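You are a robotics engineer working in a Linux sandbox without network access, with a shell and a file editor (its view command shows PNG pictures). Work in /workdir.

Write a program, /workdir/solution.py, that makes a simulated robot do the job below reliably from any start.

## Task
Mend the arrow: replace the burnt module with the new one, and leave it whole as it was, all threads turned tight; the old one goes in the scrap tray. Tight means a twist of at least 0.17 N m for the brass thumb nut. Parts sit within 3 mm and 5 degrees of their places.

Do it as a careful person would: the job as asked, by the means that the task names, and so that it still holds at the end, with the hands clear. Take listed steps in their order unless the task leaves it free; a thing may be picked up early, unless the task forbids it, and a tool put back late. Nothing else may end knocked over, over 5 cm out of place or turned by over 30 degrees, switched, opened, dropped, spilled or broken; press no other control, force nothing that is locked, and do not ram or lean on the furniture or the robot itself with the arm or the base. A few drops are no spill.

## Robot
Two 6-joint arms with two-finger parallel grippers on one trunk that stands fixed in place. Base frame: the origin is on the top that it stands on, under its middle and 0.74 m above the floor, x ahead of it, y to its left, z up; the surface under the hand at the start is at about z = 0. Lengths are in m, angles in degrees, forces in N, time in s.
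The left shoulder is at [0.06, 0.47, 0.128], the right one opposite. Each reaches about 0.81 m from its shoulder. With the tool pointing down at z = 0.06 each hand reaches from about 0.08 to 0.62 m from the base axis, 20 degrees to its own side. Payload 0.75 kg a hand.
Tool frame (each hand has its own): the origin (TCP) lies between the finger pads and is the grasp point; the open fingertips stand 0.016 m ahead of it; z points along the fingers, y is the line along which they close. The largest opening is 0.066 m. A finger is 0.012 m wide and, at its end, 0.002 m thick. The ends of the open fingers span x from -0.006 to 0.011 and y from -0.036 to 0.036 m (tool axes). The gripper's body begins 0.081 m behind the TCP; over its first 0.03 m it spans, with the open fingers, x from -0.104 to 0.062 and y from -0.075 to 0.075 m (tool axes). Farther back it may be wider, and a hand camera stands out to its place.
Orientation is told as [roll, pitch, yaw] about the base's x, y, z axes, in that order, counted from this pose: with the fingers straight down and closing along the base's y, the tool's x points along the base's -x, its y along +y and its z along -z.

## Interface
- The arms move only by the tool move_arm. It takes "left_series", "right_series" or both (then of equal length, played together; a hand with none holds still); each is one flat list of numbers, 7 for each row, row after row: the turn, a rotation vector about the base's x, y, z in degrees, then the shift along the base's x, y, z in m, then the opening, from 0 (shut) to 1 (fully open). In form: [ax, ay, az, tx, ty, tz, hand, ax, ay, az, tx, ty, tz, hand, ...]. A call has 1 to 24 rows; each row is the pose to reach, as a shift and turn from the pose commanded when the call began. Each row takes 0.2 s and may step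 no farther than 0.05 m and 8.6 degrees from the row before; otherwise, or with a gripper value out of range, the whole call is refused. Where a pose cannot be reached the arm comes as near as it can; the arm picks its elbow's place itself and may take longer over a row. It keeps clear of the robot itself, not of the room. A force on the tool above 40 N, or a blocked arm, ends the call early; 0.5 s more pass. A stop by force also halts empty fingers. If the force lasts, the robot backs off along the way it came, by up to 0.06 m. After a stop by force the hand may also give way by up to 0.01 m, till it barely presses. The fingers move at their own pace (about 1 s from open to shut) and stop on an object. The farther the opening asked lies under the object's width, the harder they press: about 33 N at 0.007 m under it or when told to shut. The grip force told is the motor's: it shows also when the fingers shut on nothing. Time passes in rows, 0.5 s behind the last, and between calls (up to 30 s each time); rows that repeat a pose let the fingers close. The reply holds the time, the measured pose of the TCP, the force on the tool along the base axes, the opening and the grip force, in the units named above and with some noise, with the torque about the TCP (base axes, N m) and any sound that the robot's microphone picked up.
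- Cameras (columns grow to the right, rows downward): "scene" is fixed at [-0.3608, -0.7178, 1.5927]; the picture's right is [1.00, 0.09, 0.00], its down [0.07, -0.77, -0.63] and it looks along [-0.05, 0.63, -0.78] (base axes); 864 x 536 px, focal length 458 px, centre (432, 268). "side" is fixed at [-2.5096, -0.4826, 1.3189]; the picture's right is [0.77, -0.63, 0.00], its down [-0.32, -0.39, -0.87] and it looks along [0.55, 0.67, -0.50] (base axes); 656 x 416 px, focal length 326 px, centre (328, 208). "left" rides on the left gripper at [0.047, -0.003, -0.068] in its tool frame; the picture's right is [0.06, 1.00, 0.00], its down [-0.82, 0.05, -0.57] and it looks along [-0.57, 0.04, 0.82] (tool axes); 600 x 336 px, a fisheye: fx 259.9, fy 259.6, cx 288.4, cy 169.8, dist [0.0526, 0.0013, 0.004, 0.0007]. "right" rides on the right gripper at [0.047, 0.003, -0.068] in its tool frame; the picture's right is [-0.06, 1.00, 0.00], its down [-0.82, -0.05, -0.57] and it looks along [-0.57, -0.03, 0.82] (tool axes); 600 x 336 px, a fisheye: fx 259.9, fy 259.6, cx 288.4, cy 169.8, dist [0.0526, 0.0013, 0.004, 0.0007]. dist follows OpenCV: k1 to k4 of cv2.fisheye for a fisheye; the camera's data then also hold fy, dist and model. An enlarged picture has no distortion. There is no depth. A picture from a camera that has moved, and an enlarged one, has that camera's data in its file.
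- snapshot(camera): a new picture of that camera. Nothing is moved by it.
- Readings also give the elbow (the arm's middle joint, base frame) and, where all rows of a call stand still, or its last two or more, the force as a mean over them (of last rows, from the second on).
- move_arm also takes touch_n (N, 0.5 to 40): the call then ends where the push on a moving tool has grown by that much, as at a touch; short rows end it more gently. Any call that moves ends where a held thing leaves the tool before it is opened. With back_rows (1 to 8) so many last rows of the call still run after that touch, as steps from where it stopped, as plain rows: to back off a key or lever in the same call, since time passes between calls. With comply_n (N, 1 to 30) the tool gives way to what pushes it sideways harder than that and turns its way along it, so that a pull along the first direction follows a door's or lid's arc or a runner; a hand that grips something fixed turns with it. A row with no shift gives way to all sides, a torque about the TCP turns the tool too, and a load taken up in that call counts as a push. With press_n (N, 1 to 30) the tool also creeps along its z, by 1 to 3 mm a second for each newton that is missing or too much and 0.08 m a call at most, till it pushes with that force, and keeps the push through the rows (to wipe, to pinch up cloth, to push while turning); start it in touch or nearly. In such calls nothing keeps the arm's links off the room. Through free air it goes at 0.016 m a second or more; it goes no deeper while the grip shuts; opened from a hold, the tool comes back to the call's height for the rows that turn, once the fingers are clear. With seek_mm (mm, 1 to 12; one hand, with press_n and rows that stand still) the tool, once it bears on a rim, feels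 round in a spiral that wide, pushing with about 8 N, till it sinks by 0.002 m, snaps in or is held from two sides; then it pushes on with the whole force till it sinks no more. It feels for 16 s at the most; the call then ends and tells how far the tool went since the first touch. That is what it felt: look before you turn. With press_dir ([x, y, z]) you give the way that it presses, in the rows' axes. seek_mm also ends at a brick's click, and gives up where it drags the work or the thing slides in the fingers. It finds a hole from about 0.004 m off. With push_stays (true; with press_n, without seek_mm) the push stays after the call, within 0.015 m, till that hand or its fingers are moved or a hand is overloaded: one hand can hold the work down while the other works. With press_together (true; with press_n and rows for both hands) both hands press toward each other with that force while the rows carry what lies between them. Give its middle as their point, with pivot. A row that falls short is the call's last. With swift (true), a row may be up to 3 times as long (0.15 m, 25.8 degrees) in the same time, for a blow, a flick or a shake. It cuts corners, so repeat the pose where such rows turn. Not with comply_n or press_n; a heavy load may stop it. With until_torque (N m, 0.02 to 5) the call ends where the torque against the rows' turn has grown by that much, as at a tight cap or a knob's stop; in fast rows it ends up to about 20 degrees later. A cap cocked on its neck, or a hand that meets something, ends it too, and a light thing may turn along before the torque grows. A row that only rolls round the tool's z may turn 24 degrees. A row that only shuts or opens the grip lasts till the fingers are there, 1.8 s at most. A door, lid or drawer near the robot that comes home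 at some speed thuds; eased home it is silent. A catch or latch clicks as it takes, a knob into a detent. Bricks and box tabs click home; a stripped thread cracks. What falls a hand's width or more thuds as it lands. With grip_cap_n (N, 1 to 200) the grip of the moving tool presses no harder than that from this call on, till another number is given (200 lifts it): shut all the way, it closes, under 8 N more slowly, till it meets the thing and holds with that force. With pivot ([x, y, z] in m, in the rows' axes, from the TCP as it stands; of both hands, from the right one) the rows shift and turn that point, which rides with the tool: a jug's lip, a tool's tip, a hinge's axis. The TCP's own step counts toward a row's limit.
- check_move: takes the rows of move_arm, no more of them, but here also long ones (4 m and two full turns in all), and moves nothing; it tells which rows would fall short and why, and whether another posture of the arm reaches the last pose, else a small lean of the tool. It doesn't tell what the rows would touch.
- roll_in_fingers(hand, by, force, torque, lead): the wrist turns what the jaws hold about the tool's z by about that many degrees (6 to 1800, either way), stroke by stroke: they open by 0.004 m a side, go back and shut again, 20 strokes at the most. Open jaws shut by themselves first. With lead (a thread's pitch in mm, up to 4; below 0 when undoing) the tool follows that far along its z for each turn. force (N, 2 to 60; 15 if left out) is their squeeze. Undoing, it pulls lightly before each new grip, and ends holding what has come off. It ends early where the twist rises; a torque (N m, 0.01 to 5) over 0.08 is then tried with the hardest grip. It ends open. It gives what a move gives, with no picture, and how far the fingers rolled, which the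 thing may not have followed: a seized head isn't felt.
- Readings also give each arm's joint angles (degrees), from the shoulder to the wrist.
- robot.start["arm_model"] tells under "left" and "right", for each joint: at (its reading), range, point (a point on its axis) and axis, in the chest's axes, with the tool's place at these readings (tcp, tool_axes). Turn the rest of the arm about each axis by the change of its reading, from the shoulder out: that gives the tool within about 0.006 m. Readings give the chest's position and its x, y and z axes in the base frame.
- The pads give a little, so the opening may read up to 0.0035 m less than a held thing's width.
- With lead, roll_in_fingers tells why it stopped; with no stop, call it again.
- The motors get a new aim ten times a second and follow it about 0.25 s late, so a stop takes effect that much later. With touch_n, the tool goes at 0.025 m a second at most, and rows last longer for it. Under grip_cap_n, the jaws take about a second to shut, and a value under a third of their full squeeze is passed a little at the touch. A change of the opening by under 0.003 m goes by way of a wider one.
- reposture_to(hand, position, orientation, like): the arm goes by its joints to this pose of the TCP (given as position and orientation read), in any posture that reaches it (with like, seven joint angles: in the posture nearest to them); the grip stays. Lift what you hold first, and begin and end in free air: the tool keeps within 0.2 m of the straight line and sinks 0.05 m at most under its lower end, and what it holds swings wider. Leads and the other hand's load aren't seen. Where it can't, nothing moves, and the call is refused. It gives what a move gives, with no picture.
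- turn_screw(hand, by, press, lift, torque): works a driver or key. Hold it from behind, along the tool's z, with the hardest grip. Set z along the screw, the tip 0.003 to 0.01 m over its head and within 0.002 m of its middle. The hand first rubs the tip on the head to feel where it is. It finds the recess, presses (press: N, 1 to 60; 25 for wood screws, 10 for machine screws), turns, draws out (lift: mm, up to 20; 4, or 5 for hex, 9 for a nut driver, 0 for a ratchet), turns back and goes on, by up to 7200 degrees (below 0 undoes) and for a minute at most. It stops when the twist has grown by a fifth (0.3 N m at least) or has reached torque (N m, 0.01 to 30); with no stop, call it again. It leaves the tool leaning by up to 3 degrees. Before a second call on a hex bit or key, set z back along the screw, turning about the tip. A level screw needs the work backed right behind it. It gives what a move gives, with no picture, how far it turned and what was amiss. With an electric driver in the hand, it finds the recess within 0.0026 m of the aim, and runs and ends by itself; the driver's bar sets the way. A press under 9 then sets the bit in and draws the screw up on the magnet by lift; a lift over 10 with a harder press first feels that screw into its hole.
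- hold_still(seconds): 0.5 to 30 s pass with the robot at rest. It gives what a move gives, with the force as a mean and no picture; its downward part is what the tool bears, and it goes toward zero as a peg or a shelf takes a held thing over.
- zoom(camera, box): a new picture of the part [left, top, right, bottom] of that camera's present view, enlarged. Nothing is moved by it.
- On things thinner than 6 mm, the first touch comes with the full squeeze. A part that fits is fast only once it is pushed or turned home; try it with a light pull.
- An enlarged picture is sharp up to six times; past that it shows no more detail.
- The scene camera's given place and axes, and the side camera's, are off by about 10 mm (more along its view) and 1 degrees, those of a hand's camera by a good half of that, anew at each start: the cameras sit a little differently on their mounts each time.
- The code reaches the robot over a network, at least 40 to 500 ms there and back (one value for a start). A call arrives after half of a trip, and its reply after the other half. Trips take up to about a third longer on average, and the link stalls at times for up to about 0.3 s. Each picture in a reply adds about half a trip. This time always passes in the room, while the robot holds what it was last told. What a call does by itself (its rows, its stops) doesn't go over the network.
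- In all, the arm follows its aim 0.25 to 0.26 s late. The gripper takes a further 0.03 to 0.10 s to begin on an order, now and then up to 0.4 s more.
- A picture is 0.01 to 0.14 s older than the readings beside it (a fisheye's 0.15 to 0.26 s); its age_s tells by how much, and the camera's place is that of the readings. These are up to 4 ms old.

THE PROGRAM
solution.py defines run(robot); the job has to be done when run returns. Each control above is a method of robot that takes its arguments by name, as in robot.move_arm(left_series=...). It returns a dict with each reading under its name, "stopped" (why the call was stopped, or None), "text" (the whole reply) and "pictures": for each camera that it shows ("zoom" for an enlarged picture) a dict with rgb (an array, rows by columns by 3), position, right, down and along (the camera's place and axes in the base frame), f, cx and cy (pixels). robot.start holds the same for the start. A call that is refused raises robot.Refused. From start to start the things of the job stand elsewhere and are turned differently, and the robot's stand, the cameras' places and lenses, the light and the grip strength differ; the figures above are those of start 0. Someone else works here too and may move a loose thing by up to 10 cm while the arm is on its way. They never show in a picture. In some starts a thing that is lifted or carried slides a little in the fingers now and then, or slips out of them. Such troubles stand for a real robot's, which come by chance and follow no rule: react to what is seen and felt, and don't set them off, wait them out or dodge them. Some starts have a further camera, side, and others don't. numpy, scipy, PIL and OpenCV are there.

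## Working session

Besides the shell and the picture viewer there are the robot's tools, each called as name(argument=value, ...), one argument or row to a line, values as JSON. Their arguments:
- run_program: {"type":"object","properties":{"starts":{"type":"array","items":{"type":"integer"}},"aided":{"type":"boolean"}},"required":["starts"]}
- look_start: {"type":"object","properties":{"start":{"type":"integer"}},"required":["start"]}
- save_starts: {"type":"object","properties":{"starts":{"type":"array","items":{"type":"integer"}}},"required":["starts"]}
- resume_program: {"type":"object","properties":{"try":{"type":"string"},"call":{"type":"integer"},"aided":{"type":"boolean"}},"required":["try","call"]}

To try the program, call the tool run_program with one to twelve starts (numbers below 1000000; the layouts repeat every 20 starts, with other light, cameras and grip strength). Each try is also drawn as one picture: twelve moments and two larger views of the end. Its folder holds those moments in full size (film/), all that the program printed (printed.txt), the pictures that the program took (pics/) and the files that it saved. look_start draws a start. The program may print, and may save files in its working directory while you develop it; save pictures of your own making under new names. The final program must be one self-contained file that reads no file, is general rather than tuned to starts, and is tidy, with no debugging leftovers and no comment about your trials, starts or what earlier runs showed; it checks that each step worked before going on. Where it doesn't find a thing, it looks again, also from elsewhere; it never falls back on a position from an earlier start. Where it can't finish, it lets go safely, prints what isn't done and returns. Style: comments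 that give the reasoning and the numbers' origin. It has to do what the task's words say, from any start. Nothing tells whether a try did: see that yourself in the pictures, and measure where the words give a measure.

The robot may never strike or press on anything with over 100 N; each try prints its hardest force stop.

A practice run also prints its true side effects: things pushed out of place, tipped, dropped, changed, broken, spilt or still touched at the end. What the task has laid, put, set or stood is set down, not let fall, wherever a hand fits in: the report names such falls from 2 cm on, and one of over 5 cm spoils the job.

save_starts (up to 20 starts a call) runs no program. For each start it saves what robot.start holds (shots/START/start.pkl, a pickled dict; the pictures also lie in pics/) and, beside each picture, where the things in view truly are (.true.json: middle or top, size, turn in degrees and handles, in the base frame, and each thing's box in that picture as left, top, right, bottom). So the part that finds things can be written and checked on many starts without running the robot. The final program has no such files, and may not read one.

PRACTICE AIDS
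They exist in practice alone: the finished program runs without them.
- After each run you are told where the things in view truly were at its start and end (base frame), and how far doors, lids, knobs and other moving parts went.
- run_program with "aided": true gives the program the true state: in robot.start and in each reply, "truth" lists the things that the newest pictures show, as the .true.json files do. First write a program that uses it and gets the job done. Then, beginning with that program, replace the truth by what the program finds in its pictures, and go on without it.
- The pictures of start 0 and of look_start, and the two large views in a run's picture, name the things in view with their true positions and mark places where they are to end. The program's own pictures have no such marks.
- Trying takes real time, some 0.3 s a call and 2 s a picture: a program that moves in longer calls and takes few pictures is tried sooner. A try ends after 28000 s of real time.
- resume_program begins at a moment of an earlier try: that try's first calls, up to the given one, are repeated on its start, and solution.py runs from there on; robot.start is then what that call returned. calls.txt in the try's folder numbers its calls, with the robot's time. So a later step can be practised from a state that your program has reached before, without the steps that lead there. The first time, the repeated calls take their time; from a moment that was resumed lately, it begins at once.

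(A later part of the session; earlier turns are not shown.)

```bash
cd /workdir/dev; cat e_job.py
```

```text
# ---------------------------------------------------------------- room to move

# The gripper as boxes, measured in the side camera's pictures: from and to along the tool's x,
# half the width (for the fingers, beyond half their opening), from and to behind the fingertips.
FINGER_BOXES = [(-3, 9, 6, 0, 12), (-10, 12, 12, 12, 25), (-17, 17, 18, 25, 45), (-26, 26, 25, 45, 85)]
BODY_BOXES = [(-20, 20, 75, 85, 112), (-32, 28, 35, 85, 140), (-40, 40, 40, 140, 230),      # rail, motor, wrist
              (25, 64, 12, 78, 102), (-116, -30, 24, 103, 145)]                             # two cameras
MAST = np.array([(0.05, 0.052), (0.06, 0.042), (0.10, 0.042), (0.11, 0.024)])       # its radius by height
SWEEP = grid([0.27], np.arange(0.36, -0.3, -0.13), [0.0])      # a picture from 0.2 m covers a strip 0.14 m wide
CRUISE = 0.06       # the tool's height on its way: fingers and load pass over all loose things, yet stay low


def gripper_boxes(pose, opening):
    boxes = np.array(FINGER_BOXES + BODY_BOXES) * MM
    boxes[:len(FINGER_BOXES), 2] += opening / 2
    return [(pose @ TIPS @ shift((x0 + x1) / 2, 0, -far), np.array([x1 - x0, 2 * half, far - near]))
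            for x0, x1, half, near, far in boxes]


def box_points(pose, size):
    """Points all over a box's surface, at most 12 mm apart."""
    points = grid(*[np.linspace(-1, 1, int(length / (12 * MM)) + 2) for length in size])
    return apply(pose, (points[abs(points).max(1) > 0.999] + [0, 0, 1]) * size / 2)


@lru_cache
def gripper_points(opening_mm):
    return np.vstack([box_points(*box) for box in gripper_boxes(np.eye(4), opening_mm * MM)])


def distance(points, boxes):
    """How far each point is from the nearest of the boxes; below zero inside one."""
    least = np.full(len(points), np.inf)
    for pose, size in boxes:
        beyond = abs(apply(inverse(pose @ shift(z=size[2] / 2)), points)) - size / 2
        least = np.minimum(least, np.linalg.norm(np.maximum(beyond, 0), axis=1) + np.minimum(beyond.max(1), 0))
    return least


class Bench:
    """What is known of the bench, and the ways of looking at it and of moving over it."""

    def __init__(self, robot):
        self.robot, self.sounds = robot, []
        self.left, self.right = self.arms = Arm(robot, 'left', self.sounds), Arm(robot, 'right', self.sounds)
        self.left.other, self.right.other = self.right, self.left
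        self.board, self.tray, self.new = Board(), Tray(), NewModule()
        self.nut, self.hood, self.burnt = Nut(Board.NUT), Hood(Board.HOOD), BurntModule(Board.SOCKET)
        self.parts = [self.nut, self.hood, self.burnt, self.new]
        self.bare = np.zeros(MAP.shape[:2], bool)       # where the bare bench has been seen
        # The leaflet leans back by 1 in 2 behind all the job's things; its foot is at least this far out.
        self.back = 0.36

    def boxes(self, but=None, hand=None):
        """All that is known to stand on the bench, but for one thing, and with a hand if one is named."""
        things = [thing for thing in [self.board, self.tray] + self.parts if thing.pose is not None and thing is not but]
        return [box for thing in things for box in thing.boxes()] + (gripper_boxes(hand.pose, hand.opening) if hand else [])

    def room(self, pose, opening, boxes, load=None, gain=1):
        """The least distance of a hand at that pose, and of its load (a box in the tool's frame), from bench,
        mast, leaflet and boxes. At the fingertips, which have to come near, a distance counts `gain` times."""
        points = gripper_points(round(opening / MM))
        if load:
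            points = np.vstack([points, box_points(*load)])
        world = apply(pose, points)
        x, y, z = world.T
        free = np.min([z, np.hypot(x, y) - np.interp(z, *MAST.T), 0.9 * (self.back + z / 2 - x), distance(world, boxes)], axis=0)
        return (free * (1 + (gain - 1) * ramp(points[:, 2], -0.03, 0.008))).min()

    def comfort(self, arm, pose, opening, boxes):
        """How well an arm can take a pose, as a length: its room, up to 22 mm, cut down near the end of
        its reach, near the stretched wrist and near the ends of the wrist's turns. Below zero it cannot."""
        q = arm.posture(pose)
        if q is None:
            return -1.0
        spare = min(q[2] - 22 * DEG, 2 * (abs(q[4]) - 8 * DEG), 110 * DEG - abs(q[3]), 2 * (170 * DEG - abs(q[5])))
        return min(22 * MM, spare / DEG * MM, self.room(pose, opening, boxes, gain=6))

    # ------------------------------------------------------------ moving

    def routes(self, arm, goal):
        """Ways to a goal as lists of stops, the low and direct ones first."""
        def raised(pose, height):
            return shift(z=max(0.0, height - pose[2, 3])) @ pose

        start = arm.pose
        for height in (CRUISE, 0.075, 0.09, 0.12, 0.16):
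            yield [raised(start, height), raised(goal, height), goal]
        spots = grid([0.2, 0.26, 0.32], np.arange(-0.32, 0.33, 0.08), [0.09, 0.16])
        detour = np.linalg.norm(spots - start[:3, 3], axis=1) + np.linalg.norm(spots - goal[:3, 3], axis=1)
        for spot in spots[np.argsort(detour)]:      # the hand turns at a spot on the way
            yield [raised(start, spot[2] - 0.02), frame(start[:3, :3], spot), frame(goal[:3, :3], spot),
                   raised(goal, spot[2] - 0.02), goal]
            yield [raised(start, spot[2] - 0.02), frame(goal[:3, :3], spot), raised(goal, spot[2] - 0.02), goal]

    def travel(self, arm, goal, opening=None):
        """Take a hand to a pose by a way that keeps it clear of everything."""
        boxes, load = self.boxes(arm.load, arm.other), arm.load and (arm.held, arm.load.size)
        widest = max(arm.opening, opening or 0)
        ends = [(pose, self.room(pose, widest, boxes, load) - 3 * MM) for pose in (arm.pose, goal)]
        wanted = (12 if arm.calibrated else 30) * MM      # free moves stray by up to 8 mm
        best, best_path = -8 * MM, None
        for stops in self.routes(arm, goal):
            path, spare = [arm.q], 0.0
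            try:
                for last, stop in zip([arm.pose] + stops, stops):
                    if apart(last, stop) > 1e-6:        # a pause at each stop, or the lag would cut the corner
                        leg = arm.line(path[-1], stop, 0.03 if apart(last, stop) > 0.06 else 0.012)
                        path += leg + leg[-1:] * 2
            except Trouble:
                continue
            for pose in (arm.pose_at(q) for a, b in zip(path, path[1:]) if a is not b for q in ((a + b) / 2, b)):
                needed = min(wanted, *(room + 0.3 * apart(pose, end) for end, room in ends))
                spare = min(spare, self.room(pose, widest, boxes, load) - needed)
                if spare <= best:
                    break
            if spare > best:
                best, best_path = spare, path
            if best == 0:
                break
        if best_path is None:
            raise Trouble(f'the {arm.side} hand has no clear way to {goal[:3, 3].round(3).tolist()}')
        if opening is not None:
            arm.grip = min(1.0, opening / FULL_OPENING)
        arm.follow(best_path[1:] or best_path, wait=1)

    def withdraw(self, arm):
        """Take a hand out of the way, to a place ahead of its shoulder."""
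        rest = shift(0.26, 0.95 * arm.shoulder[1], 0.22) @ DOWN
        if apart(arm.pose, rest) > 0.04:
            self.travel(arm, rest, FULL_OPENING)

    def viewpoint(self, arm, point, height, yaws=None, leans=(0, 20, 35, 45)):
        """Put a hand's camera over a point, leaning no more than its reach demands. Tells if it could."""
        heading = np.arctan2(*(arm.shoulder - point)[1::-1])
        if yaws is None:
            yaws = yaw_of(arm.pose @ DOWN) + np.array([0, 30, -30, 60, -60, 90, -90, 135, -135, 180]) * DEG
        self.withdraw(arm.other)
        for lean, yaw in product(leans, yaws):
            pose = leaning(point, heading, lean * DEG, yaw) @ shift(z=-height)
            if self.comfort(arm, pose, FULL_OPENING, self.boxes(arm.load, arm.other)) > 15 * MM:
                self.travel(arm, pose, None if arm.load else FULL_OPENING)
                return True
        return False

    def look_from_above(self, point, height, arms, yaws=None):
        """A picture of a point from whichever of the arms is nearer, or None if none gets there."""
        for arm in sorted(arms, key=lambda arm: norm(point - arm.shoulder) - 0.12 * (arm is self.left)):
            if self.viewpoint(arm, point, height, yaws):
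                view = arm.look()
                if arm.calibrated and not arm.load:
                    maps, seen = from_above(view, 0.0)
                    pale = (maps[LIGHT] > 0.45) & (maps[BLUE] < 0.15) & (maps[YELLOW] < 0.12) & (maps[RED] < 0.1)
                    seen &= np.linalg.norm(MAP - view.pose[:2, 3], axis=2) < view.pose[2, 3]
                    self.bare = np.where(seen, pale, self.bare)
                return view
        return None

    # ------------------------------------------------------------ seeing

    def record(self, thing, pose):
        thing.pose = pose
        if thing is self.board:
            for part in self.parts:
                if part.seat is not None:
                    part.pose = pose @ part.seat
        if thing in (self.board, self.tray, self.new):
            self.back = max(self.back, box_points(pose, thing.size)[:, 0].max() + 10 * MM)

    def laid_flat(self, thing, pose):
        """The nearest pose in which a thing lies flat on what is under it."""
        middle, floor = apply(pose, [0, 0, thing.size[2] / 2]), 0.0
        for under, height in ((self.board, Board.size[2]), (self.tray, Tray.FLOOR), (self.hood, Hood.size[2])):
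            if thing in self.parts and under is not thing and under.pose is not None:
                if (abs(apply(inverse(under.pose), middle)[:2]) < under.size[:2] / 2).all():
                    floor = max(floor, under.pose[2, 3] + height)
        up = abs(pose[2, :3]).argmax()
        axis = np.cross(pose[:3, up] * np.sign(pose[2, up]), [0, 0, 1])
        level = spin(*axis * np.arcsin(norm(axis)) / (norm(axis) + 1e-9)) @ frame(pose[:3, :3])
        return shift(*middle[:2], floor + thing.size[up] / 2) @ level @ shift(z=-thing.size[2] / 2)

    def fit(self, view, thing, guess, pivot, freedom):
        hiders = [(part.pose, part.size) for part in self.parts if part is not thing and part.pose is not None]
        hiders = [box for box in hiders if distance(guess[None, :3, 3], [box])[0] > -3 * MM]    # not what encloses it
        fit = locate([(view, thing.model)], guess, pivot, freedom, hiders + gripper_boxes(view.arm.other.pose, view.arm.other.opening))
        fit.sure = fit.share > 0.7 and fit.count > thing.least
        return fit

    def measure(self, view, thing, guess, astray):
        """Fit a thing within some mm of a guess: lying flat or, failing that, propped up on something."""
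        pivot, turn = shift(*apply(guess, [0, 0, thing.size[2] / 2])), astray * MM / max(thing.size) * 2 / DEG
        fit = self.fit(view, thing, self.laid_flat(thing, guess), pivot, amounts(astray, astray, 0.5, 0.2, 0.2, turn))
        if thing in self.parts and 0.3 < fit.share < 0.8:
            askew = self.fit(view, thing, guess, pivot, amounts(astray, astray, 5, 14, 14, turn))
            if askew.share > max(0.8, fit.share + 0.15) and askew.count > fit.count:
                return askew
        return fit

    def see(self, view, thing):
        """Measure a thing anew where it was; one on its seat goes by the board. Tells if it is there."""
        thing = thing if thing.seat is None else self.board
        fit = self.measure(view, thing, thing.pose, 3)
        if fit.sure:
            self.record(thing, fit.pose)
        return fit.sure

    def see_load(self, view):
        """Measure how a hand holds its load, which can slide and swivel between the pads."""
        arm, doubt, view.doubt = view.arm, view.doubt, np.zeros(6)
        for freedom in (amounts(1.5, 0.7, 1.5, 0.7, 2, 0.7), amounts(6, 1, 6, 2, 12, 2)):
            fit = self.fit(view, arm.load, arm.load.pose, arm.pose @ shift(z=8 * MM), freedom)
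            if fit.share > 0.8:
                break
        view.doubt = doubt
        if fit.sure:
            arm.load.pose, arm.held = fit.pose, inverse(arm.pose) @ fit.pose
        return fit.sure

    def candidates(self, view, thing):
        """Fits of a thing wherever the picture has its colours, the best first."""
        where = (MAP[..., 0] < self.back + 0.13) & (np.linalg.norm(MAP - view.pose[:2, 3], axis=2) < 1.3 * view.pose[2, 3])
        fits = [self.measure(view, thing, guess, 5) for guess in thing.guesses(view, where)]
        return sorted((fit for fit in fits if fit.share > 0.4), key=lambda fit: -fit.share * fit.count)

    def find(self, thing, arms=None):
        """Look for a thing where it was last seen, then round about there, then all over the bench.
        What looks like it from afar is looked at from near by. Returns the picture that shows it."""
        places, tried = [(point, 0.2, way * 90) for way in (1, -1) for point in SWEEP], []
        near = 0.16 if thing is self.board else 0.11
        if thing.pose is not None:
            at = thing.middle * [1, 1, 0]
            around = [(at + 0.08 * np.array([np.cos(t), np.sin(t), 0]), 0.15, None) for t in np.arange(4) * np.pi / 2]
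            places = [(at, near, None), (at, 0.2, 90), (at, 0.2, -90)] + around + places
        while places:
            point, height, yaw = places.pop(0)
            yaws = None if yaw is None else (yaw + np.array([0, 30, -30, 180, 90, -90])) * DEG
            view = self.look_from_above(point, height, arms or self.arms, yaws)
            if view is None:
                continue
            if thing.pose is not None and height == near and self.see(view, thing) and thing.faced(view):
                return view
            if thing.seat is not None:
                self.find(self.board, arms)
                places = [(thing.middle * [1, 1, 0], near, yaw) for yaw in (None, 0, 180)] * (not tried)
                tried.append(point)
                continue
            leads = []
            for fit in self.candidates(view, thing):
                middle = apply(fit.pose, [0, 0, thing.size[2] / 2]) * [1, 1, 0]
                if fit.sure and (thing is self.board or height == near and norm(middle - point) < 0.05):
                    self.record(thing, fit.pose)
                    if thing.faced(view):
                        return view
                # Each likely spot gets two close looks, from different sides because of glare.
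                earlier = sum(norm(middle - spot) < 0.03 for spot in tried)
                if earlier < 3 and all(norm(middle - lead[0]) > 0.03 for lead in leads):
                    tried.append(middle)
                    leads.append((middle, near, yaw_of(view.arm.pose @ DOWN) / DEG + 120 if earlier or height == near else None))
            places = leads + places
        raise Trouble(f'the {thing.name} is nowhere to be seen')

    # ------------------------------------------------------------ calibration

    def calibrate(self, sightings):
        """Fit the joints' zero errors, and the board's place, to sightings of the board lying level."""
        board = self.laid_flat(self.board, self.board.pose)

        def misses(x):
            level, offsets, rows = board @ flat(*x[12:]), dict(zip(self.arms, (x[:6], x[6:12]))), []
            for view, seen, sigma in sightings:
                camera = view.arm.kinematics(view.q + offsets[view.arm])[0] @ view.arm.mount
                rows.append(gap(inverse(level) @ camera @ seen, np.eye(4)) / sigma)
            # The wrist's joints are read some degrees wrong, the big joints less.
            return np.r_[np.concatenate(rows), x[:12] / np.tile([3, 3.6, 3.6, 9, 9, 9], 2) / DEG, x[12:] / [0.1, 0.1, 1]]

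        x = least_squares(misses, np.r_[self.left.offset, self.right.offset, 0, 0, 0], loss='soft_l1', x_scale=0.01).x
        self.left.offset, self.right.offset = x[:6], x[6:12]
        self.record(self.board, board @ flat(*x[12:]))

    def mount_camera(self, arm):
        """Measure where a camera sits on its hand, from the fingers in its pictures."""
        pictures, told = [(View(self.robot.start['pictures'][arm.side]), self.robot.start[arm.side + '_opening'])], arm.mount
        for point in sorted(SWEEP, key=lambda point: abs(point[1] - 0.4 * arm.shoulder[1]))[:3]:
            if self.viewpoint(arm, point, 0.2):
                pictures = [(arm.look(), arm.opening), (arm.look([135, 30, 465, 336]), arm.opening)] + pictures[-1:]
                arm.mount, fit = find_mount(pictures, told)
                if fit.share > 0.6:
                    return
        raise Trouble(f'the {arm.side} camera does not show its fingers clearly')

    def calibrate_arm(self, arm, sightings):
        """Sight the board from several postures: (place along it, height, lean, turn against it)."""
        self.mount_camera(arm)
        whites = []
        for x, height, lean, turn in ((0.02, 0.16, 10, 90), (0.075, 0.11, 0, -90), (-0.02, 0.11, 25, 45), (0.06, 0.1, 30, 135),
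                                      (0.05, 0.13, 15, 0), (0.0, 0.15, 20, -45), (0.06, 0.12, 10, 90), (0.03, 0.14, 25, -135)):
            if self.board.pose is None:
                self.find(self.board, [arm])
            yaws = yaw_of(self.board.pose) + (turn + np.array([0, 180, 30, -30])) * DEG
            if not self.viewpoint(arm, apply(self.board.pose, [x, 0, 0]), height, yaws, (lean, 35, 45)):
                continue
            view = arm.look()
            view.doubt = amounts(4, 4, 4, 1, 1, 1) if whites else view.doubt
            fit = self.measure(view, self.board, self.board.pose, 2)
            if not fit.sure:
                fit = next(iter(self.candidates(view, self.board)), fit)
                if fit.sure and norm(gap(fit.pose, self.board.pose)[:2]) > (0.015 if whites else 0.045):
                    raise Moved('the sign was moved')
            if fit.sure:
                sigma = np.hypot(np.sqrt(np.diag(fit.covariance)), amounts(0.5, 0.5, 0.5, 0.15, 0.15, 0.15))
                sightings.append((view, inverse(view.pose) @ fit.pose, sigma))
                whites.append(view.white)
                self.calibrate(sightings)
            if len(whites) == 4:
                arm.white, arm.calibrated = np.median(whites, axis=0), True
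                return
        raise Trouble(f'the {arm.side} camera does not show the sign clearly')

    def survey(self):
        self.withdraw(self.right)
        for attempt in range(3):
            try:
                sightings = []
                for arm in self.arms:
                    if not arm.calibrated or attempt:
                        self.calibrate_arm(arm, sightings)
                break
            except Moved:
                self.board.pose = None
        views = [self.look_from_above(point, 0.2, self.arms, np.array([90, -90, 60, -60]) * DEG) for point in SWEEP[::-1]]
        for thing in (self.tray, self.new):
            fits = [fit for view in views if view for fit in self.candidates(view, thing)[:1]]
            if fits:
                thing.pose = max(fits, key=lambda fit: fit.share * fit.count).pose
            self.find(thing)
```

```bash
cd /workdir/dev; cat f_steps.py; cat devwrap.py
```

```text
# ---------------------------------------------------------------- the job

LEANS = (0, 15, -15, 30, -30, 40, -40)      # of a grasp, about the line along which the fingers close
SPREAD = 20 * MM                            # open fingers stand this much wider than what they take
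TURN = 2 * np.pi


class Job(Bench):

    # ------------------------------------------------------------ handling

    def free_places(self, thing, near, arm):
        """Points on the bare bench with room for a thing and the fingers round it. The first are
        near a given point, within an arm's easy reach, and not where the right hand holds the sign."""
        gaps = cv2.distanceTransform(self.bare.astype(np.uint8), cv2.DIST_L2, 5)[::10, ::10].ravel() * CELL
        points = np.pad(MAP[::10, ::10].reshape(-1, 2), ((0, 0), (0, 1)))
        clear = np.min([gaps, distance(points, self.boxes(thing)), self.back - points[:, 0], np.hypot(*points.T[:2]) - 0.1], axis=0)
        needed = max(norm(thing.size[:2]) / 2 + 15 * MM, 45 * MM)
        reach = np.linalg.norm(points - arm.shoulder * [1, 1, 0], axis=1)
        cost = np.linalg.norm(points - near * [1, 1, 0], axis=1) + 3 * np.maximum(abs(reach - 0.38) - 0.14, 0)
        cost += 8 * np.maximum(needed - clear, 0)
        if self.burnt.seat is not None:
            cost += 2 * np.maximum(0.12 - np.linalg.norm(points - apply(self.board.pose, [0.19, 0, 0]), axis=1), 0)
        chosen = []
        for i in np.argsort(cost):
            if clear[i] > needed - 12 * MM and all(norm(points[i] - point) > 0.035 for point in chosen) and len(chosen) < 10:
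                chosen.append(points[i])
        return chosen

    def parking(self, thing, near, arm, turn=np.eye(4)):
        """Poses for a thing on the bare bench, tipped by `turn` from the way it lies now."""
        lying = turn @ frame(self.laid_flat(thing, thing.pose)[:3, :3])
        points = box_points(lying, thing.size)
        lying = shift(*-points.mean(0)[:2], -points[:, 2].min()) @ lying
        return [shift(*point) @ spin(z=yaw * DEG) @ lying for point in self.free_places(thing, near, arm)
                for yaw in (0, 45, -45, 90, -90, 135, -135, 180)]

    def best_place(self, arm, grasp, width, places, boxes, limit=1.0):
        """The place at which an arm is most at ease with that grasp; early ones are preferred."""
        best = (0.0, None)
        for rank, place in enumerate(places):
            cost = rank * 0.1 * MM
            if min(limit, 22 * MM) - cost <= best[0]:
                break
            best = max(best, (min(limit, self.comfort(arm, place @ grasp, width + SPREAD, boxes)) - cost, place), key=lambda b: b[0])
        return best

    def plan(self, thing, places, arms, leans):
        """The arm, grasp and width that serve best to take a thing to one of these places, or None."""
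        boxes, best, choice = self.boxes(thing), 3 * MM, None
        for arm in arms:
            for grasp, width, cost in thing.grasps(leans):
                if 22 * MM - cost > best and (limit := self.comfort(arm, thing.pose @ grasp, width + SPREAD, boxes)) - cost > best:
                    score = self.best_place(arm, grasp, width, places, boxes, limit)[0] - cost
                    if score > best:
                        best, choice = score, (arm, grasp, width)
        return choice

    def approach(self, arm, thing, grasp, width):
        """Bring the open fingers round a thing, looking again at each stage: someone may move it."""
        planned = thing.pose
        over = box_points(planned, thing.size)[:, 2].max() - (planned @ grasp @ TIPS)[2, 3] + 12 * MM
        self.travel(arm, shift(z=over + 8 * MM) @ planned @ grasp, width + SPREAD)
        for height in (over, 0.0, 0.0):
            if not self.see(arm.look(), thing) or apart(thing.pose, planned) > 20 * MM:
                arm.rise(max(over + 8 * MM + (planned @ grasp)[2, 3] - arm.pose[2, 3], 5 * MM))
                raise Moved(f'the {thing.name} was moved')
            goal = shift(z=height) @ thing.pose @ grasp
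            if abs(goal[2, 3] - arm.pose[2, 3]) > 4 * MM:
                arm.move(goal, 3 * MM)
            arm.settle(goal, *((1.5 * MM, 3 * MM) if height else (0.6 * MM, 1.5 * MM)))

    def grip(self, arm, thing, width, force=None):
        arm.set_grip(0, force or thing.squeeze)
        if not -4 * MM < arm.opening - width < 2 * MM:      # the pads give by up to 3.5 mm
            found = arm.opening
            arm.set_grip(width + SPREAD)
            arm.rise(30 * MM)
            raise Moved(f'the fingers shut to {found / MM:.0f} mm on the {thing.name}')
        arm.load, arm.held, arm.width = thing, inverse(arm.pose) @ thing.pose, width

    def pick(self, thing, arm, grasp, width):
        self.withdraw(arm.other)
        self.approach(arm, thing, grasp, width)
        self.grip(arm, thing, width)
        height, thing.seat = 47 * MM if thing is self.hood and thing.seat is not None else 20 * MM, None
        arm.rise(height, 3 * MM)        # the hood has to clear the stud
        self.see_load(arm.look())
        return arm

    def let_go(self, arm):
        arm.ease()
        arm.set_grip(arm.width + SPREAD)

    def put_down(self, arm, places):
        """Set the load down at one of these places, and rise clear of it."""
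        thing = arm.load
        place = self.best_place(arm, inverse(arm.held), arm.width, places, self.boxes(thing))[1]
        if place is None:
            raise Trouble(f'the {arm.side} hand reaches no place for the {thing.name}')
        self.travel(arm, shift(z=30 * MM) @ place @ inverse(arm.held))
        self.lower_onto(arm, place)

    def lower_onto(self, arm, place):
        thing = arm.load
        self.see_load(arm.look())
        goal = place @ inverse(arm.held)
        arm.move(shift(z=6 * MM) @ goal)
        arm.set_down(arm.pose[2, 3] - goal[2, 3])
        self.let_go(arm)
        thing.pose = self.laid_flat(thing, thing.pose)
        arm.rise(max(thing.size) if not thing.upright else 35 * MM)
        return self.see(arm.look(), thing)

    def take(self, thing, places, arms, leans):
        """Get a thing into a hand that can put it at one of the places. If it lies on its side, or
        out of those hands' reach, either hand first sets it down in a better way."""
        for _ in range(5):
            if thing.seat is None or not self.see(self.left.look(), thing):
                self.find(thing)
            if thing is self.burnt and apart(thing.pose, self.board.pose @ Board.SOCKET) < 5 * MM:
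                return self.pull_out()
            right_way = thing.upright or thing is self.burnt
            if right_way and (choice := self.plan(thing, places(), arms, leans)):
                return self.pick(thing, *choice)
            turn = np.eye(4)
            if not right_way:       # tipped by 72 degrees it falls onto the next face by itself
                up = self.laid_flat(thing, thing.pose)[:3]
                turn = spin(*72 * DEG * (up[:, 1] if up[2, 2] < -0.5 else np.cross(up[:, 2], [0, 0, 1])))
            near = thing.middle if thing is not self.burnt else self.tray.middle
            halfway = self.parking(thing, near, arms[0], turn)
            if not (choice := self.plan(thing, halfway, self.arms, LEANS)):
                break
            self.put_down(self.pick(thing, *choice), halfway)
        raise Trouble(f'the {thing.name} cannot be gripped where it lies')

    def bring(self, thing, places, put, arms, leans=LEANS):
        """Take a thing and have `put` set it in its place, until that tells that it has worked.
        What slips or is moved on the way is looked for and taken again."""
        for _ in range(8):
            try:
                holders = [arm for arm in self.arms if arm.load is thing]
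                if put(holders[0] if holders else self.take(thing, places, arms, leans)):
                    return
            except Slipped as event:
                print(event)
                thing.seat, thing.pose = None, self.laid_flat(thing, thing.pose)
            except Moved as event:
                print(event)
        raise Trouble(f'the {thing.name} would not go into its place')

    def park(self, thing):
        def places():
            return self.parking(thing, apply(self.board.pose, Board.HOOD[:3, 3]), self.left)

        def put(arm):
            self.put_down(arm, places())
            return True

        self.bring(thing, places, put, self.arms)

    def align(self, arm, seat, height, within):
        """Hold the load that high over its seat. Load and board are measured in the same picture, so the
        arm's errors drop out. Returns the height that is left."""
        for _ in range(6):
            view = arm.look()
            if not (self.see_load(view) and self.see(view, self.board)):
                arm.rise(20 * MM)
                self.find(self.board, [arm])
                raise Moved(f'the {arm.load.name} and its seat do not show as they did')
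            goal = self.board.pose @ shift(z=height) @ seat
            miss = gap(goal, arm.load.pose)
            if norm(miss[:2]) < within and abs(miss[2]) < 2.2 * MM and norm(miss[3:]) < 1.6 * DEG:
                break
            if norm(miss[:3]) > 5 * MM:
                arm.move(goal @ inverse(arm.held), 3 * MM)
            arm.settle(goal @ inverse(arm.held), 0.7 * within, 1.8 * MM, arm.held)
        return height - miss[2]

    def lower_into(self, arm, seat, clear, first_touch):
        """Bring the load over its seat, `clear` above it, and down; it may touch from `first_touch` on."""
        self.travel(arm, self.board.pose @ shift(z=clear) @ seat @ inverse(arm.held))
        self.align(arm, seat, clear, 1.5 * MM)
        arm.set_down(self.align(arm, seat, first_touch + 3 * MM, 0.5 * MM))

    def off_seat(self, view, thing, seat, freedom):
        """How far a part is from its seat, along and about the board's axes; None if it does not show there."""
        if not self.see(view, self.board):
            return None
        view.doubt = np.zeros(6)
        fit = self.fit(view, thing, self.board.pose @ seat, self.board.pose @ seat, freedom)
        return gap(inverse(self.board.pose) @ fit.pose, seat) if fit.sure else None

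    def leave_seated(self, arm, seat):
        """Let go of the load and rise. Tells if it sits on its seat."""
        thing = arm.load
        self.let_go(arm)
        arm.rise(32 * MM, 4 * MM)
        off = self.off_seat(arm.look(), thing, seat, amounts(1, 1, 2, 2, 2, 2))
        if off is not None and norm(off[:2]) < 2 * MM and off[2] < 1.6 * MM and norm(off[3:]) < 3 * DEG:
            thing.seat, thing.pose = seat, self.board.pose @ seat
        return thing.seat is not None

    # ------------------------------------------------------------ the nut

    def nut_grasp(self, angle):
        """The left hand's grasp of the nut on the stud, in the board's frame, with the last joint at that angle."""
        arm, grasp = self.left, Board.NUT @ shift(z=19.5 * MM) @ DOWN
        for yaw in (0, np.pi):
            if (q := arm.posture(self.board.pose @ grasp @ spin(z=yaw))) is not None:
                turned = arm.pose_at(q + ROLL * (angle - q[5]))
                return inverse(self.board.pose) @ turned
        raise Trouble('the left hand does not reach the stud')

    def stroke(self):
        """The longest turn of the last joint that has room over the stud: (start, end) for undoing."""
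        angles, boxes = np.arange(-145, 146, 10) * DEG, self.boxes(self.nut)
        free = [self.room(self.board.pose @ self.nut_grasp(angle), 45 * MM, boxes, gain=6) > 12 * MM for angle in angles]
        ends = np.flatnonzero(np.diff(np.r_[0, free, 0])).reshape(-1, 2)
        if not len(ends) or np.diff(ends).max() < 6:
            raise Trouble('the hand has no room to turn the nut')
        first, last = ends[np.diff(ends).argmax()]
        ccw = self.left.axes[5] @ self.left.home[:3, 2] < 0
        return (angles[first], angles[last - 1])[::1 if ccw else -1]

    def regrip_nut(self, angle, force):
        """Open, turn back to that angle, centre on the stud and grip. Returns the nut's height over its seat."""
        arm = self.left
        if arm.load:
            self.let_go(arm)
        arm.roll(angle - arm.q[5])
        arm.ease()
        off = self.off_seat(arm.look(), self.nut, self.nut.seat, amounts(0.5, 0.5, 1.5, 0.5, 0.5, 0.1))
        if off is None:
            arm.rise(30 * MM)
            raise Moved('the nut does not show on the stud')
        self.nut.seat = shift(z=off[2]) @ self.nut.seat
        self.record(self.board, self.board.pose)
        height = self.nut.seat[2, 3] - Board.NUT[2, 3]
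        arm.settle(self.board.pose @ shift(z=height) @ self.nut_grasp(arm.q[5]))
        self.grip(arm, self.nut, Nut.size[0], force)
        return height

    def undo_nut(self):
        arm = self.left
        self.find(self.nut, [arm])
        start, end = self.stroke()
        self.approach(arm, self.nut, inverse(Board.NUT) @ self.nut_grasp(start), Nut.size[0])
        self.tight = self.regrip_nut(start, 200)
        # The sign lies loose: pressed onto the bench, it stays put while the nut breaks free.
        arm.press(12)
        arm.roll(np.sign(end - start) * 15 * DEG, 4 * DEG)
        arm.ease()
        turned = 0.0
        for _ in range(40):
            arm.roll(end - arm.q[5])
            turned += abs(end - start)
            if turned > 7 * TURN:       # the stud stands 7 mm over the hood, and its pitch is 1 mm
                break
            height = self.regrip_nut(start, 200)
        self.nut.seat = None
        arm.ease()
        arm.rise(14 * MM, 2 * MM)
        self.see_load(arm.look())
        self.park(self.nut)

    # ------------------------------------------------------------ the steps

    def lift_hood(self):
        self.park(self.hood)

    def tray_places(self):
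        lying = frame(self.laid_flat(self.burnt, self.burnt.pose)[:3, :3])
        points = box_points(lying, Module.size)
        middle = shift(*self.tray.middle[:2] - points.mean(0)[:2], Tray.FLOOR - points[:, 2].min())
        return [middle @ shift(*points.mean(0)[:2]) @ spin(z=yaw * DEG) @ shift(*-points.mean(0)[:2]) @ lying
                for yaw in sorted(range(-180, 180, 20), key=abs)]

    def plan_pull(self):
        """A grasp of the burnt module for the left hand, and a pose in which the shut right hand presses on the
        board's end beside it, both in the board's frame. The hands lean apart to make room for each other."""
        board, boxes, best, choice = self.board.pose, self.boxes(self.burnt), 4 * MM, None
        holds = []
        for y, heading, yaw in product((-0.03, -0.05, 0.0, 0.05), (-45, 0, 45), range(0, 360, 45)):
            hold = leaning([0.108, y, Board.size[2]], heading * DEG, 35 * DEG, (heading + yaw) * DEG) @ inverse(TIPS)
            ease = self.comfort(self.right, board @ shift(z=9 * MM) @ hold, 0, boxes + self.burnt.boxes())
            if ease > best:
                holds.append((ease, hold))
        for grasp, width, _ in self.burnt.grasps((30, -30, 20, -20)):
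            poses = [shift(z=height) @ self.burnt.pose @ grasp for height in (0, 30 * MM)]
            ease = min(self.comfort(self.left, pose, width + SPREAD, boxes) for pose in poses)
            if width > Module.size[0] or ease <= best:
                continue
            if self.best_place(self.left, grasp, width, self.tray_places(), boxes)[1] is None:
                ease -= 8 * MM
            for limit, hold in holds:
                if min(ease, limit) > best:
                    other = gripper_boxes(board @ hold, 0)
                    score = min(ease, limit, *(self.room(pose, width + SPREAD, other, gain=2) for pose in poses))
                    if score > best:
                        best, choice = score, (grasp, hold)
        if choice is None:
            raise Trouble('the two hands have no room beside each other on the sign')
        return choice

    def pull_out(self):
        """The socket holds the module harder than the sign weighs, so the right hand holds the sign down."""
        left, right, burnt = self.left, self.right, self.burnt
        burnt.seat = Board.SOCKET
        self.record(self.board, self.board.pose)
        grasp, hold = self.plan_pull()
        self.withdraw(left)
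        self.travel(right, self.board.pose @ shift(z=45 * MM) @ hold, 0)
        for height in (20 * MM, 10 * MM):
            if not self.see(right.look(), self.board):
                raise Moved('the sign was moved')
            right.move(self.board.pose @ shift(z=height) @ hold)
            right.settle(self.board.pose @ shift(z=height) @ hold, 1.5 * MM, 3 * MM)
        right.set_down(right.pose[2, 3] - (self.board.pose @ hold)[2, 3] - 4 * MM)     # a corner of the tip touches first
        right.press(15)
        right.pressing = True
        try:
            self.approach(left, burnt, grasp, Module.size[0])
            self.grip(left, burnt, Module.size[0])
            seated, burnt.seat = left.pose[2, 3], None
            for force in range(2, 21, 2):
                left.press(-force)
                if left.pose[2, 3] - seated > 6 * MM:       # the socket is 5 mm deep
                    break
            else:
                self.let_go(left)
                left.rise(30 * MM)
                raise Moved('the burnt module stays in its socket')
            left.ease()
            left.rise(seated + 22 * MM - left.pose[2, 3], 3 * MM)
            self.see_load(left.look())
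        finally:
            right.ease()
            right.move(shift(z=10 * MM) @ right.pose @ shift(z=-25 * MM))
            self.withdraw(right)
        return left

    def scrap_module(self):
        def put(arm):
            for _ in range(3):
                place = self.best_place(arm, inverse(arm.held), arm.width, self.tray_places(), self.boxes(self.burnt))[1]
                if place is None:       # this hand does not reach the tray: the other one takes over
                    self.put_down(arm, self.parking(self.burnt, self.tray.middle, arm.other))
                    return False
                self.travel(arm, shift(z=45 * MM) @ place @ inverse(arm.held))
                planned = self.tray.pose
                if not self.see(arm.look(), self.tray):
                    self.find(self.tray, [arm])
                elif apart(self.tray.pose, planned) < 12 * MM:
                    self.lower_onto(arm, place)
                    return True
            return False

        self.bring(self.burnt, self.tray_places, put, self.arms[::-1])

    def fit_module(self):
        def put(arm):
            self.sounds.clear()
            self.lower_into(arm, Board.SOCKET, 20 * MM, 5 * MM)
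            for force in (8, 14, 20):
                if self.sounds[-1:] != ['snap']:
                    arm.press(force)
            return self.leave_seated(arm, Board.SOCKET)

        self.bring(self.new, lambda: [self.board.pose @ Board.SOCKET], put, [self.left])

    def fit_hood(self):
        def put(arm):
            self.lower_into(arm, Board.HOOD, 47 * MM, 7 * MM)
            arm.press(6)
            return self.leave_seated(arm, Board.HOOD)

        self.bring(self.hood, lambda: [self.board.pose @ Board.HOOD], put, [self.left])

    def fit_nut(self):
        pass

    def clear_hands(self):
        for arm in self.arms:
            self.withdraw(arm)


STEPS = [(Job.survey, 'finding the things'), (Job.undo_nut, 'taking off the thumb nut'), (Job.lift_hood, 'taking off the hood'),
         (Job.scrap_module, 'putting the burnt module in the scrap tray'), (Job.fit_module, 'fitting the new module'),
         (Job.fit_hood, 'putting the hood back'), (Job.fit_nut, 'tightening the thumb nut'), (Job.clear_hands, 'clearing the hands')]


def run(robot):
    job = Job(robot)
    for done, (step, _) in enumerate(STEPS):
        try:
            step(job)
        except (Trouble, robot.Refused) as trouble:
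            print(f'Stopped: {trouble}. Not done:', '; '.join(words for _, words in STEPS[done:]) + '.')
            return


# ======== dev only
import pickle as _pk, time as _tm, traceback as _tb, sys as _sys
np.set_printoptions(suppress=True,linewidth=220,precision=2)
U=np.array([1000]*3+[57.3]*3)
RESUME=None; UNTIL=99; VERBOSE=1
#CFG
class Logged:
    def __init__(s,robot):
        s._r=robot; s.start=robot.start; s.Refused=robot.Refused; s.log=[('start',{},s._pack(robot.start))]; s.views=[]
    def _pack(s,r):
        o={k:v for k,v in r.items() if k!='pictures'}
        o['pictures']={c:{k:(cv2.imencode('.png',v)[1] if k=='rgb' else v) for k,v in p.items()} for c,p in r.get('pictures',{}).items() if c not in('scene','side')}
        return o
    def __getattr__(s,n):
        f=getattr(s._r,n)
        def g(**kw):
            r=f(**kw); s.log.append((n,kw,s._pack(r)))
            if r.get('stopped'): P('  STOP',r['stopped'])
            if r.get('heard'): P('  HEARD',r['heard'])
            return r
        return g
_R=None
def P(*a): print(f'[{len(_R.log)-1}]',*a)
def ps(T): return 'None' if T is None else f'({T[0,3]*1000:.1f},{T[1,3]*1000:.1f},{T[2,3]*1000:.1f},y{yaw_of(T)/DEG:.1f},t{np.degrees(np.arccos(np.clip(abs(T[2,2]),0,1))):.1f})'
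def _wrap(cls,name,show):
    f=getattr(cls,name)
    def g(self,*a,**k):
        t=_tm.process_time(); r=f(self,*a,**k); m=show(self,r,*a,**k); t=_tm.process_time()-t
        if m: P(m,f'<{t:.0f}s>' if t>3 else '')
        return r
    setattr(cls,name,g)
def _fit(s,r,view,thing,guess,pivot,freedom):
    _R.views.append(dict(call=view.call,side=view.arm.side,pose=view.pose,mount=view.arm.mount,opening=view.opening,white=view.white,thing=thing.name,guess=guess,fit=r.pose,share=r.share,count=r.count,doubt=view.doubt,pivot=pivot,freedom=freedom,hiders=[(p.pose,p.size) for p in s.parts if p is not thing and p.pose is not None]))
    if r.share>.4 or VERBOSE>1: return f'  fit#{len(_R.views)-1} {thing.name} {r.share:.2f}/{r.count} {ps(r.pose)} d={gap(r.pose,guess)*U}'
def _look(s,r,*a,**k): r.call=len(_R.log)-1; r.opening=s.opening
_wrap(Arm,'look',_look); _wrap(Bench,'fit',_fit)
_wrap(Bench,'travel',lambda s,r,arm,goal,*a,**k:f'travel {arm.side} {ps(goal@DOWN)} miss {gap(arm.pose,goal)*U} q {(arm.q/DEG).round()} sag {(arm.command-arm.q-arm.lead)/DEG}')
_wrap(Arm,'settle',lambda s,r,goal,*a,**k:f'  settle {gap(s.pose@TIPS,goal@TIPS)*U}')
_wrap(Arm,'set_down',lambda s,r,d:f'  set_down {d*1000:.1f} -> {ps(s.pose@DOWN)} F {s.force} load {ps(s.load.pose) if s.load else None}')
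_wrap(Arm,'press',lambda s,r,f,*a,**k:f'  press {s.side} {f} -> {ps(s.pose@DOWN)} F {s.force} other {s.other.force}')
_wrap(Arm,'roll',lambda s,r,f,*a,**k:f'  roll {f/DEG:.0f} -> {ps(s.pose@DOWN)} J6 {s.q[5]/DEG:.1f} lead {s.lead[5]/DEG:.2f} F {s.force} T {s.torque} op {s.opening}' if s.load else None)
_wrap(Bench,'calibrate',lambda s,r,S:f'calib {s.left.offset/DEG} {s.right.offset/DEG} board {ps(s.board.pose)}')
_wrap(Bench,'mount_camera',lambda s,r,arm:f'mount {arm.mount[:3,3]*1000}')
_wrap(Bench,'find',lambda s,r,t,*a,**k:f'FOUND {t.name} {ps(t.pose)} back {s.back:.3f}')
_wrap(Bench,'see_load',lambda s,r,v:f'  held {r} {gap(inverse(DOWN)@v.arm.held,np.eye(4))[:3]*1000} tilt {np.degrees(np.arccos(abs(v.arm.held[2,2]))):.1f}')
_wrap(Job,'grip',lambda s,r,arm,t,*a,**k:f'GRIP {t.name} {arm.side} {arm.opening} {ps(arm.pose@DOWN)}')
_wrap(Job,'plan',lambda s,r,t,pl,*a,**k:f'plan {t.name} {len(pl)} places -> '+(f'{r[0].side} {ps(r[1]@DOWN)}' if r else 'None'))
_wrap(Job,'plan_pull',lambda s,r:f'plan_pull {ps(r[0]@DOWN)} {r[0][:3,2]} hold {ps(r[1]@TIPS@DOWN)} {r[1][:3,2]}')
_wrap(Job,'off_seat',lambda s,r,v,t,*a:f'  off_seat {t.name} {None if r is None else r*U}')
_wrap(Job,'regrip_nut',lambda s,r,*a:f'  nut height {r*1000:.2f} board {ps(s.board.pose)}')
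_wrap(Job,'align',lambda s,r,arm,seat,*a:f'  aligned {r*1000:.1f} {gap(inverse(s.board.pose)@arm.load.pose,seat)*U}')
_THINGS=('board','tray','new','nut','hood','burnt')
def _state(j):
    name=lambda t: next((n for n in _THINGS if getattr(j,n) is t),None)
    return dict(job={k:v for k,v in j.__dict__.items() if k not in _THINGS+('robot','left','right','arms','parts','sounds')},things={n:dict(getattr(j,n).__dict__) for n in _THINGS},
        arms=[({k:v for k,v in a.__dict__.items() if k not in('robot','other','load','sounds')},name(a.load)) for a in j.arms])
def _restore(robot,st):
    j=_Job.__new__(_Job); j.__dict__.update(st['job']); j.robot=robot; j.sounds=[]
    for n,c in zip(_THINGS,(Board,Tray,NewModule,Nut,Hood,BurntModule)): t=c(); t.__dict__.update(st['things'][n]); setattr(j,n,t)
    j.parts=[j.nut,j.hood,j.burnt,j.new]; arms=[]
    for d,l in st['arms']:
        a=Arm.__new__(Arm); a.__dict__.update(d); a.robot=robot; a.sounds=j.sounds; a.load=getattr(j,l) if l else None; arms.append(a)
    j.left,j.right=j.arms=tuple(arms); j.left.other,j.right.other=j.right,j.left
    return j
def truth():
    for n,k,r in _R.log[::-1]:
        if r.get('truth'): return [(t['name'][:9],t['centre'],t['yaw'],t['tilt']) for t in r['truth'] if 'centre' in t and 'neon' not in t['name'] and 'leaf' not in t['name']]
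_Job=Job
def _mk(robot):
    return _restore(robot,_pk.load(open(f'/workdir/runs/{RESUME[0]}/step{RESUME[1]}.pkl','rb'))) if RESUME else _Job(robot)
def _step(i,f):
    def g(job):
        if RESUME and i<=RESUME[1] or i>UNTIL: return
        P('=====',f.__name__)
        try: f(job)
        except Exception: _tb.print_exc(file=_sys.stdout); raise
        _pk.dump(_state(job),open(f'step{i}.pkl','wb')); P('CHECKPOINT',i,f.__name__,truth() or '')
    return g
_run=run
def run(robot):
    global _R,STEPS,Job
    _R=Logged(robot); S=STEPS; STEPS=[(_step(i,f),w) for i,(f,w) in enumerate(S)]; Job=_mk
    try: _run(_R)
    finally: Job=_Job; STEPS=S; _pk.dump(_R.log,open('log.pkl','wb')); _pk.dump(_R.views,open('fits.pkl','wb'))
```

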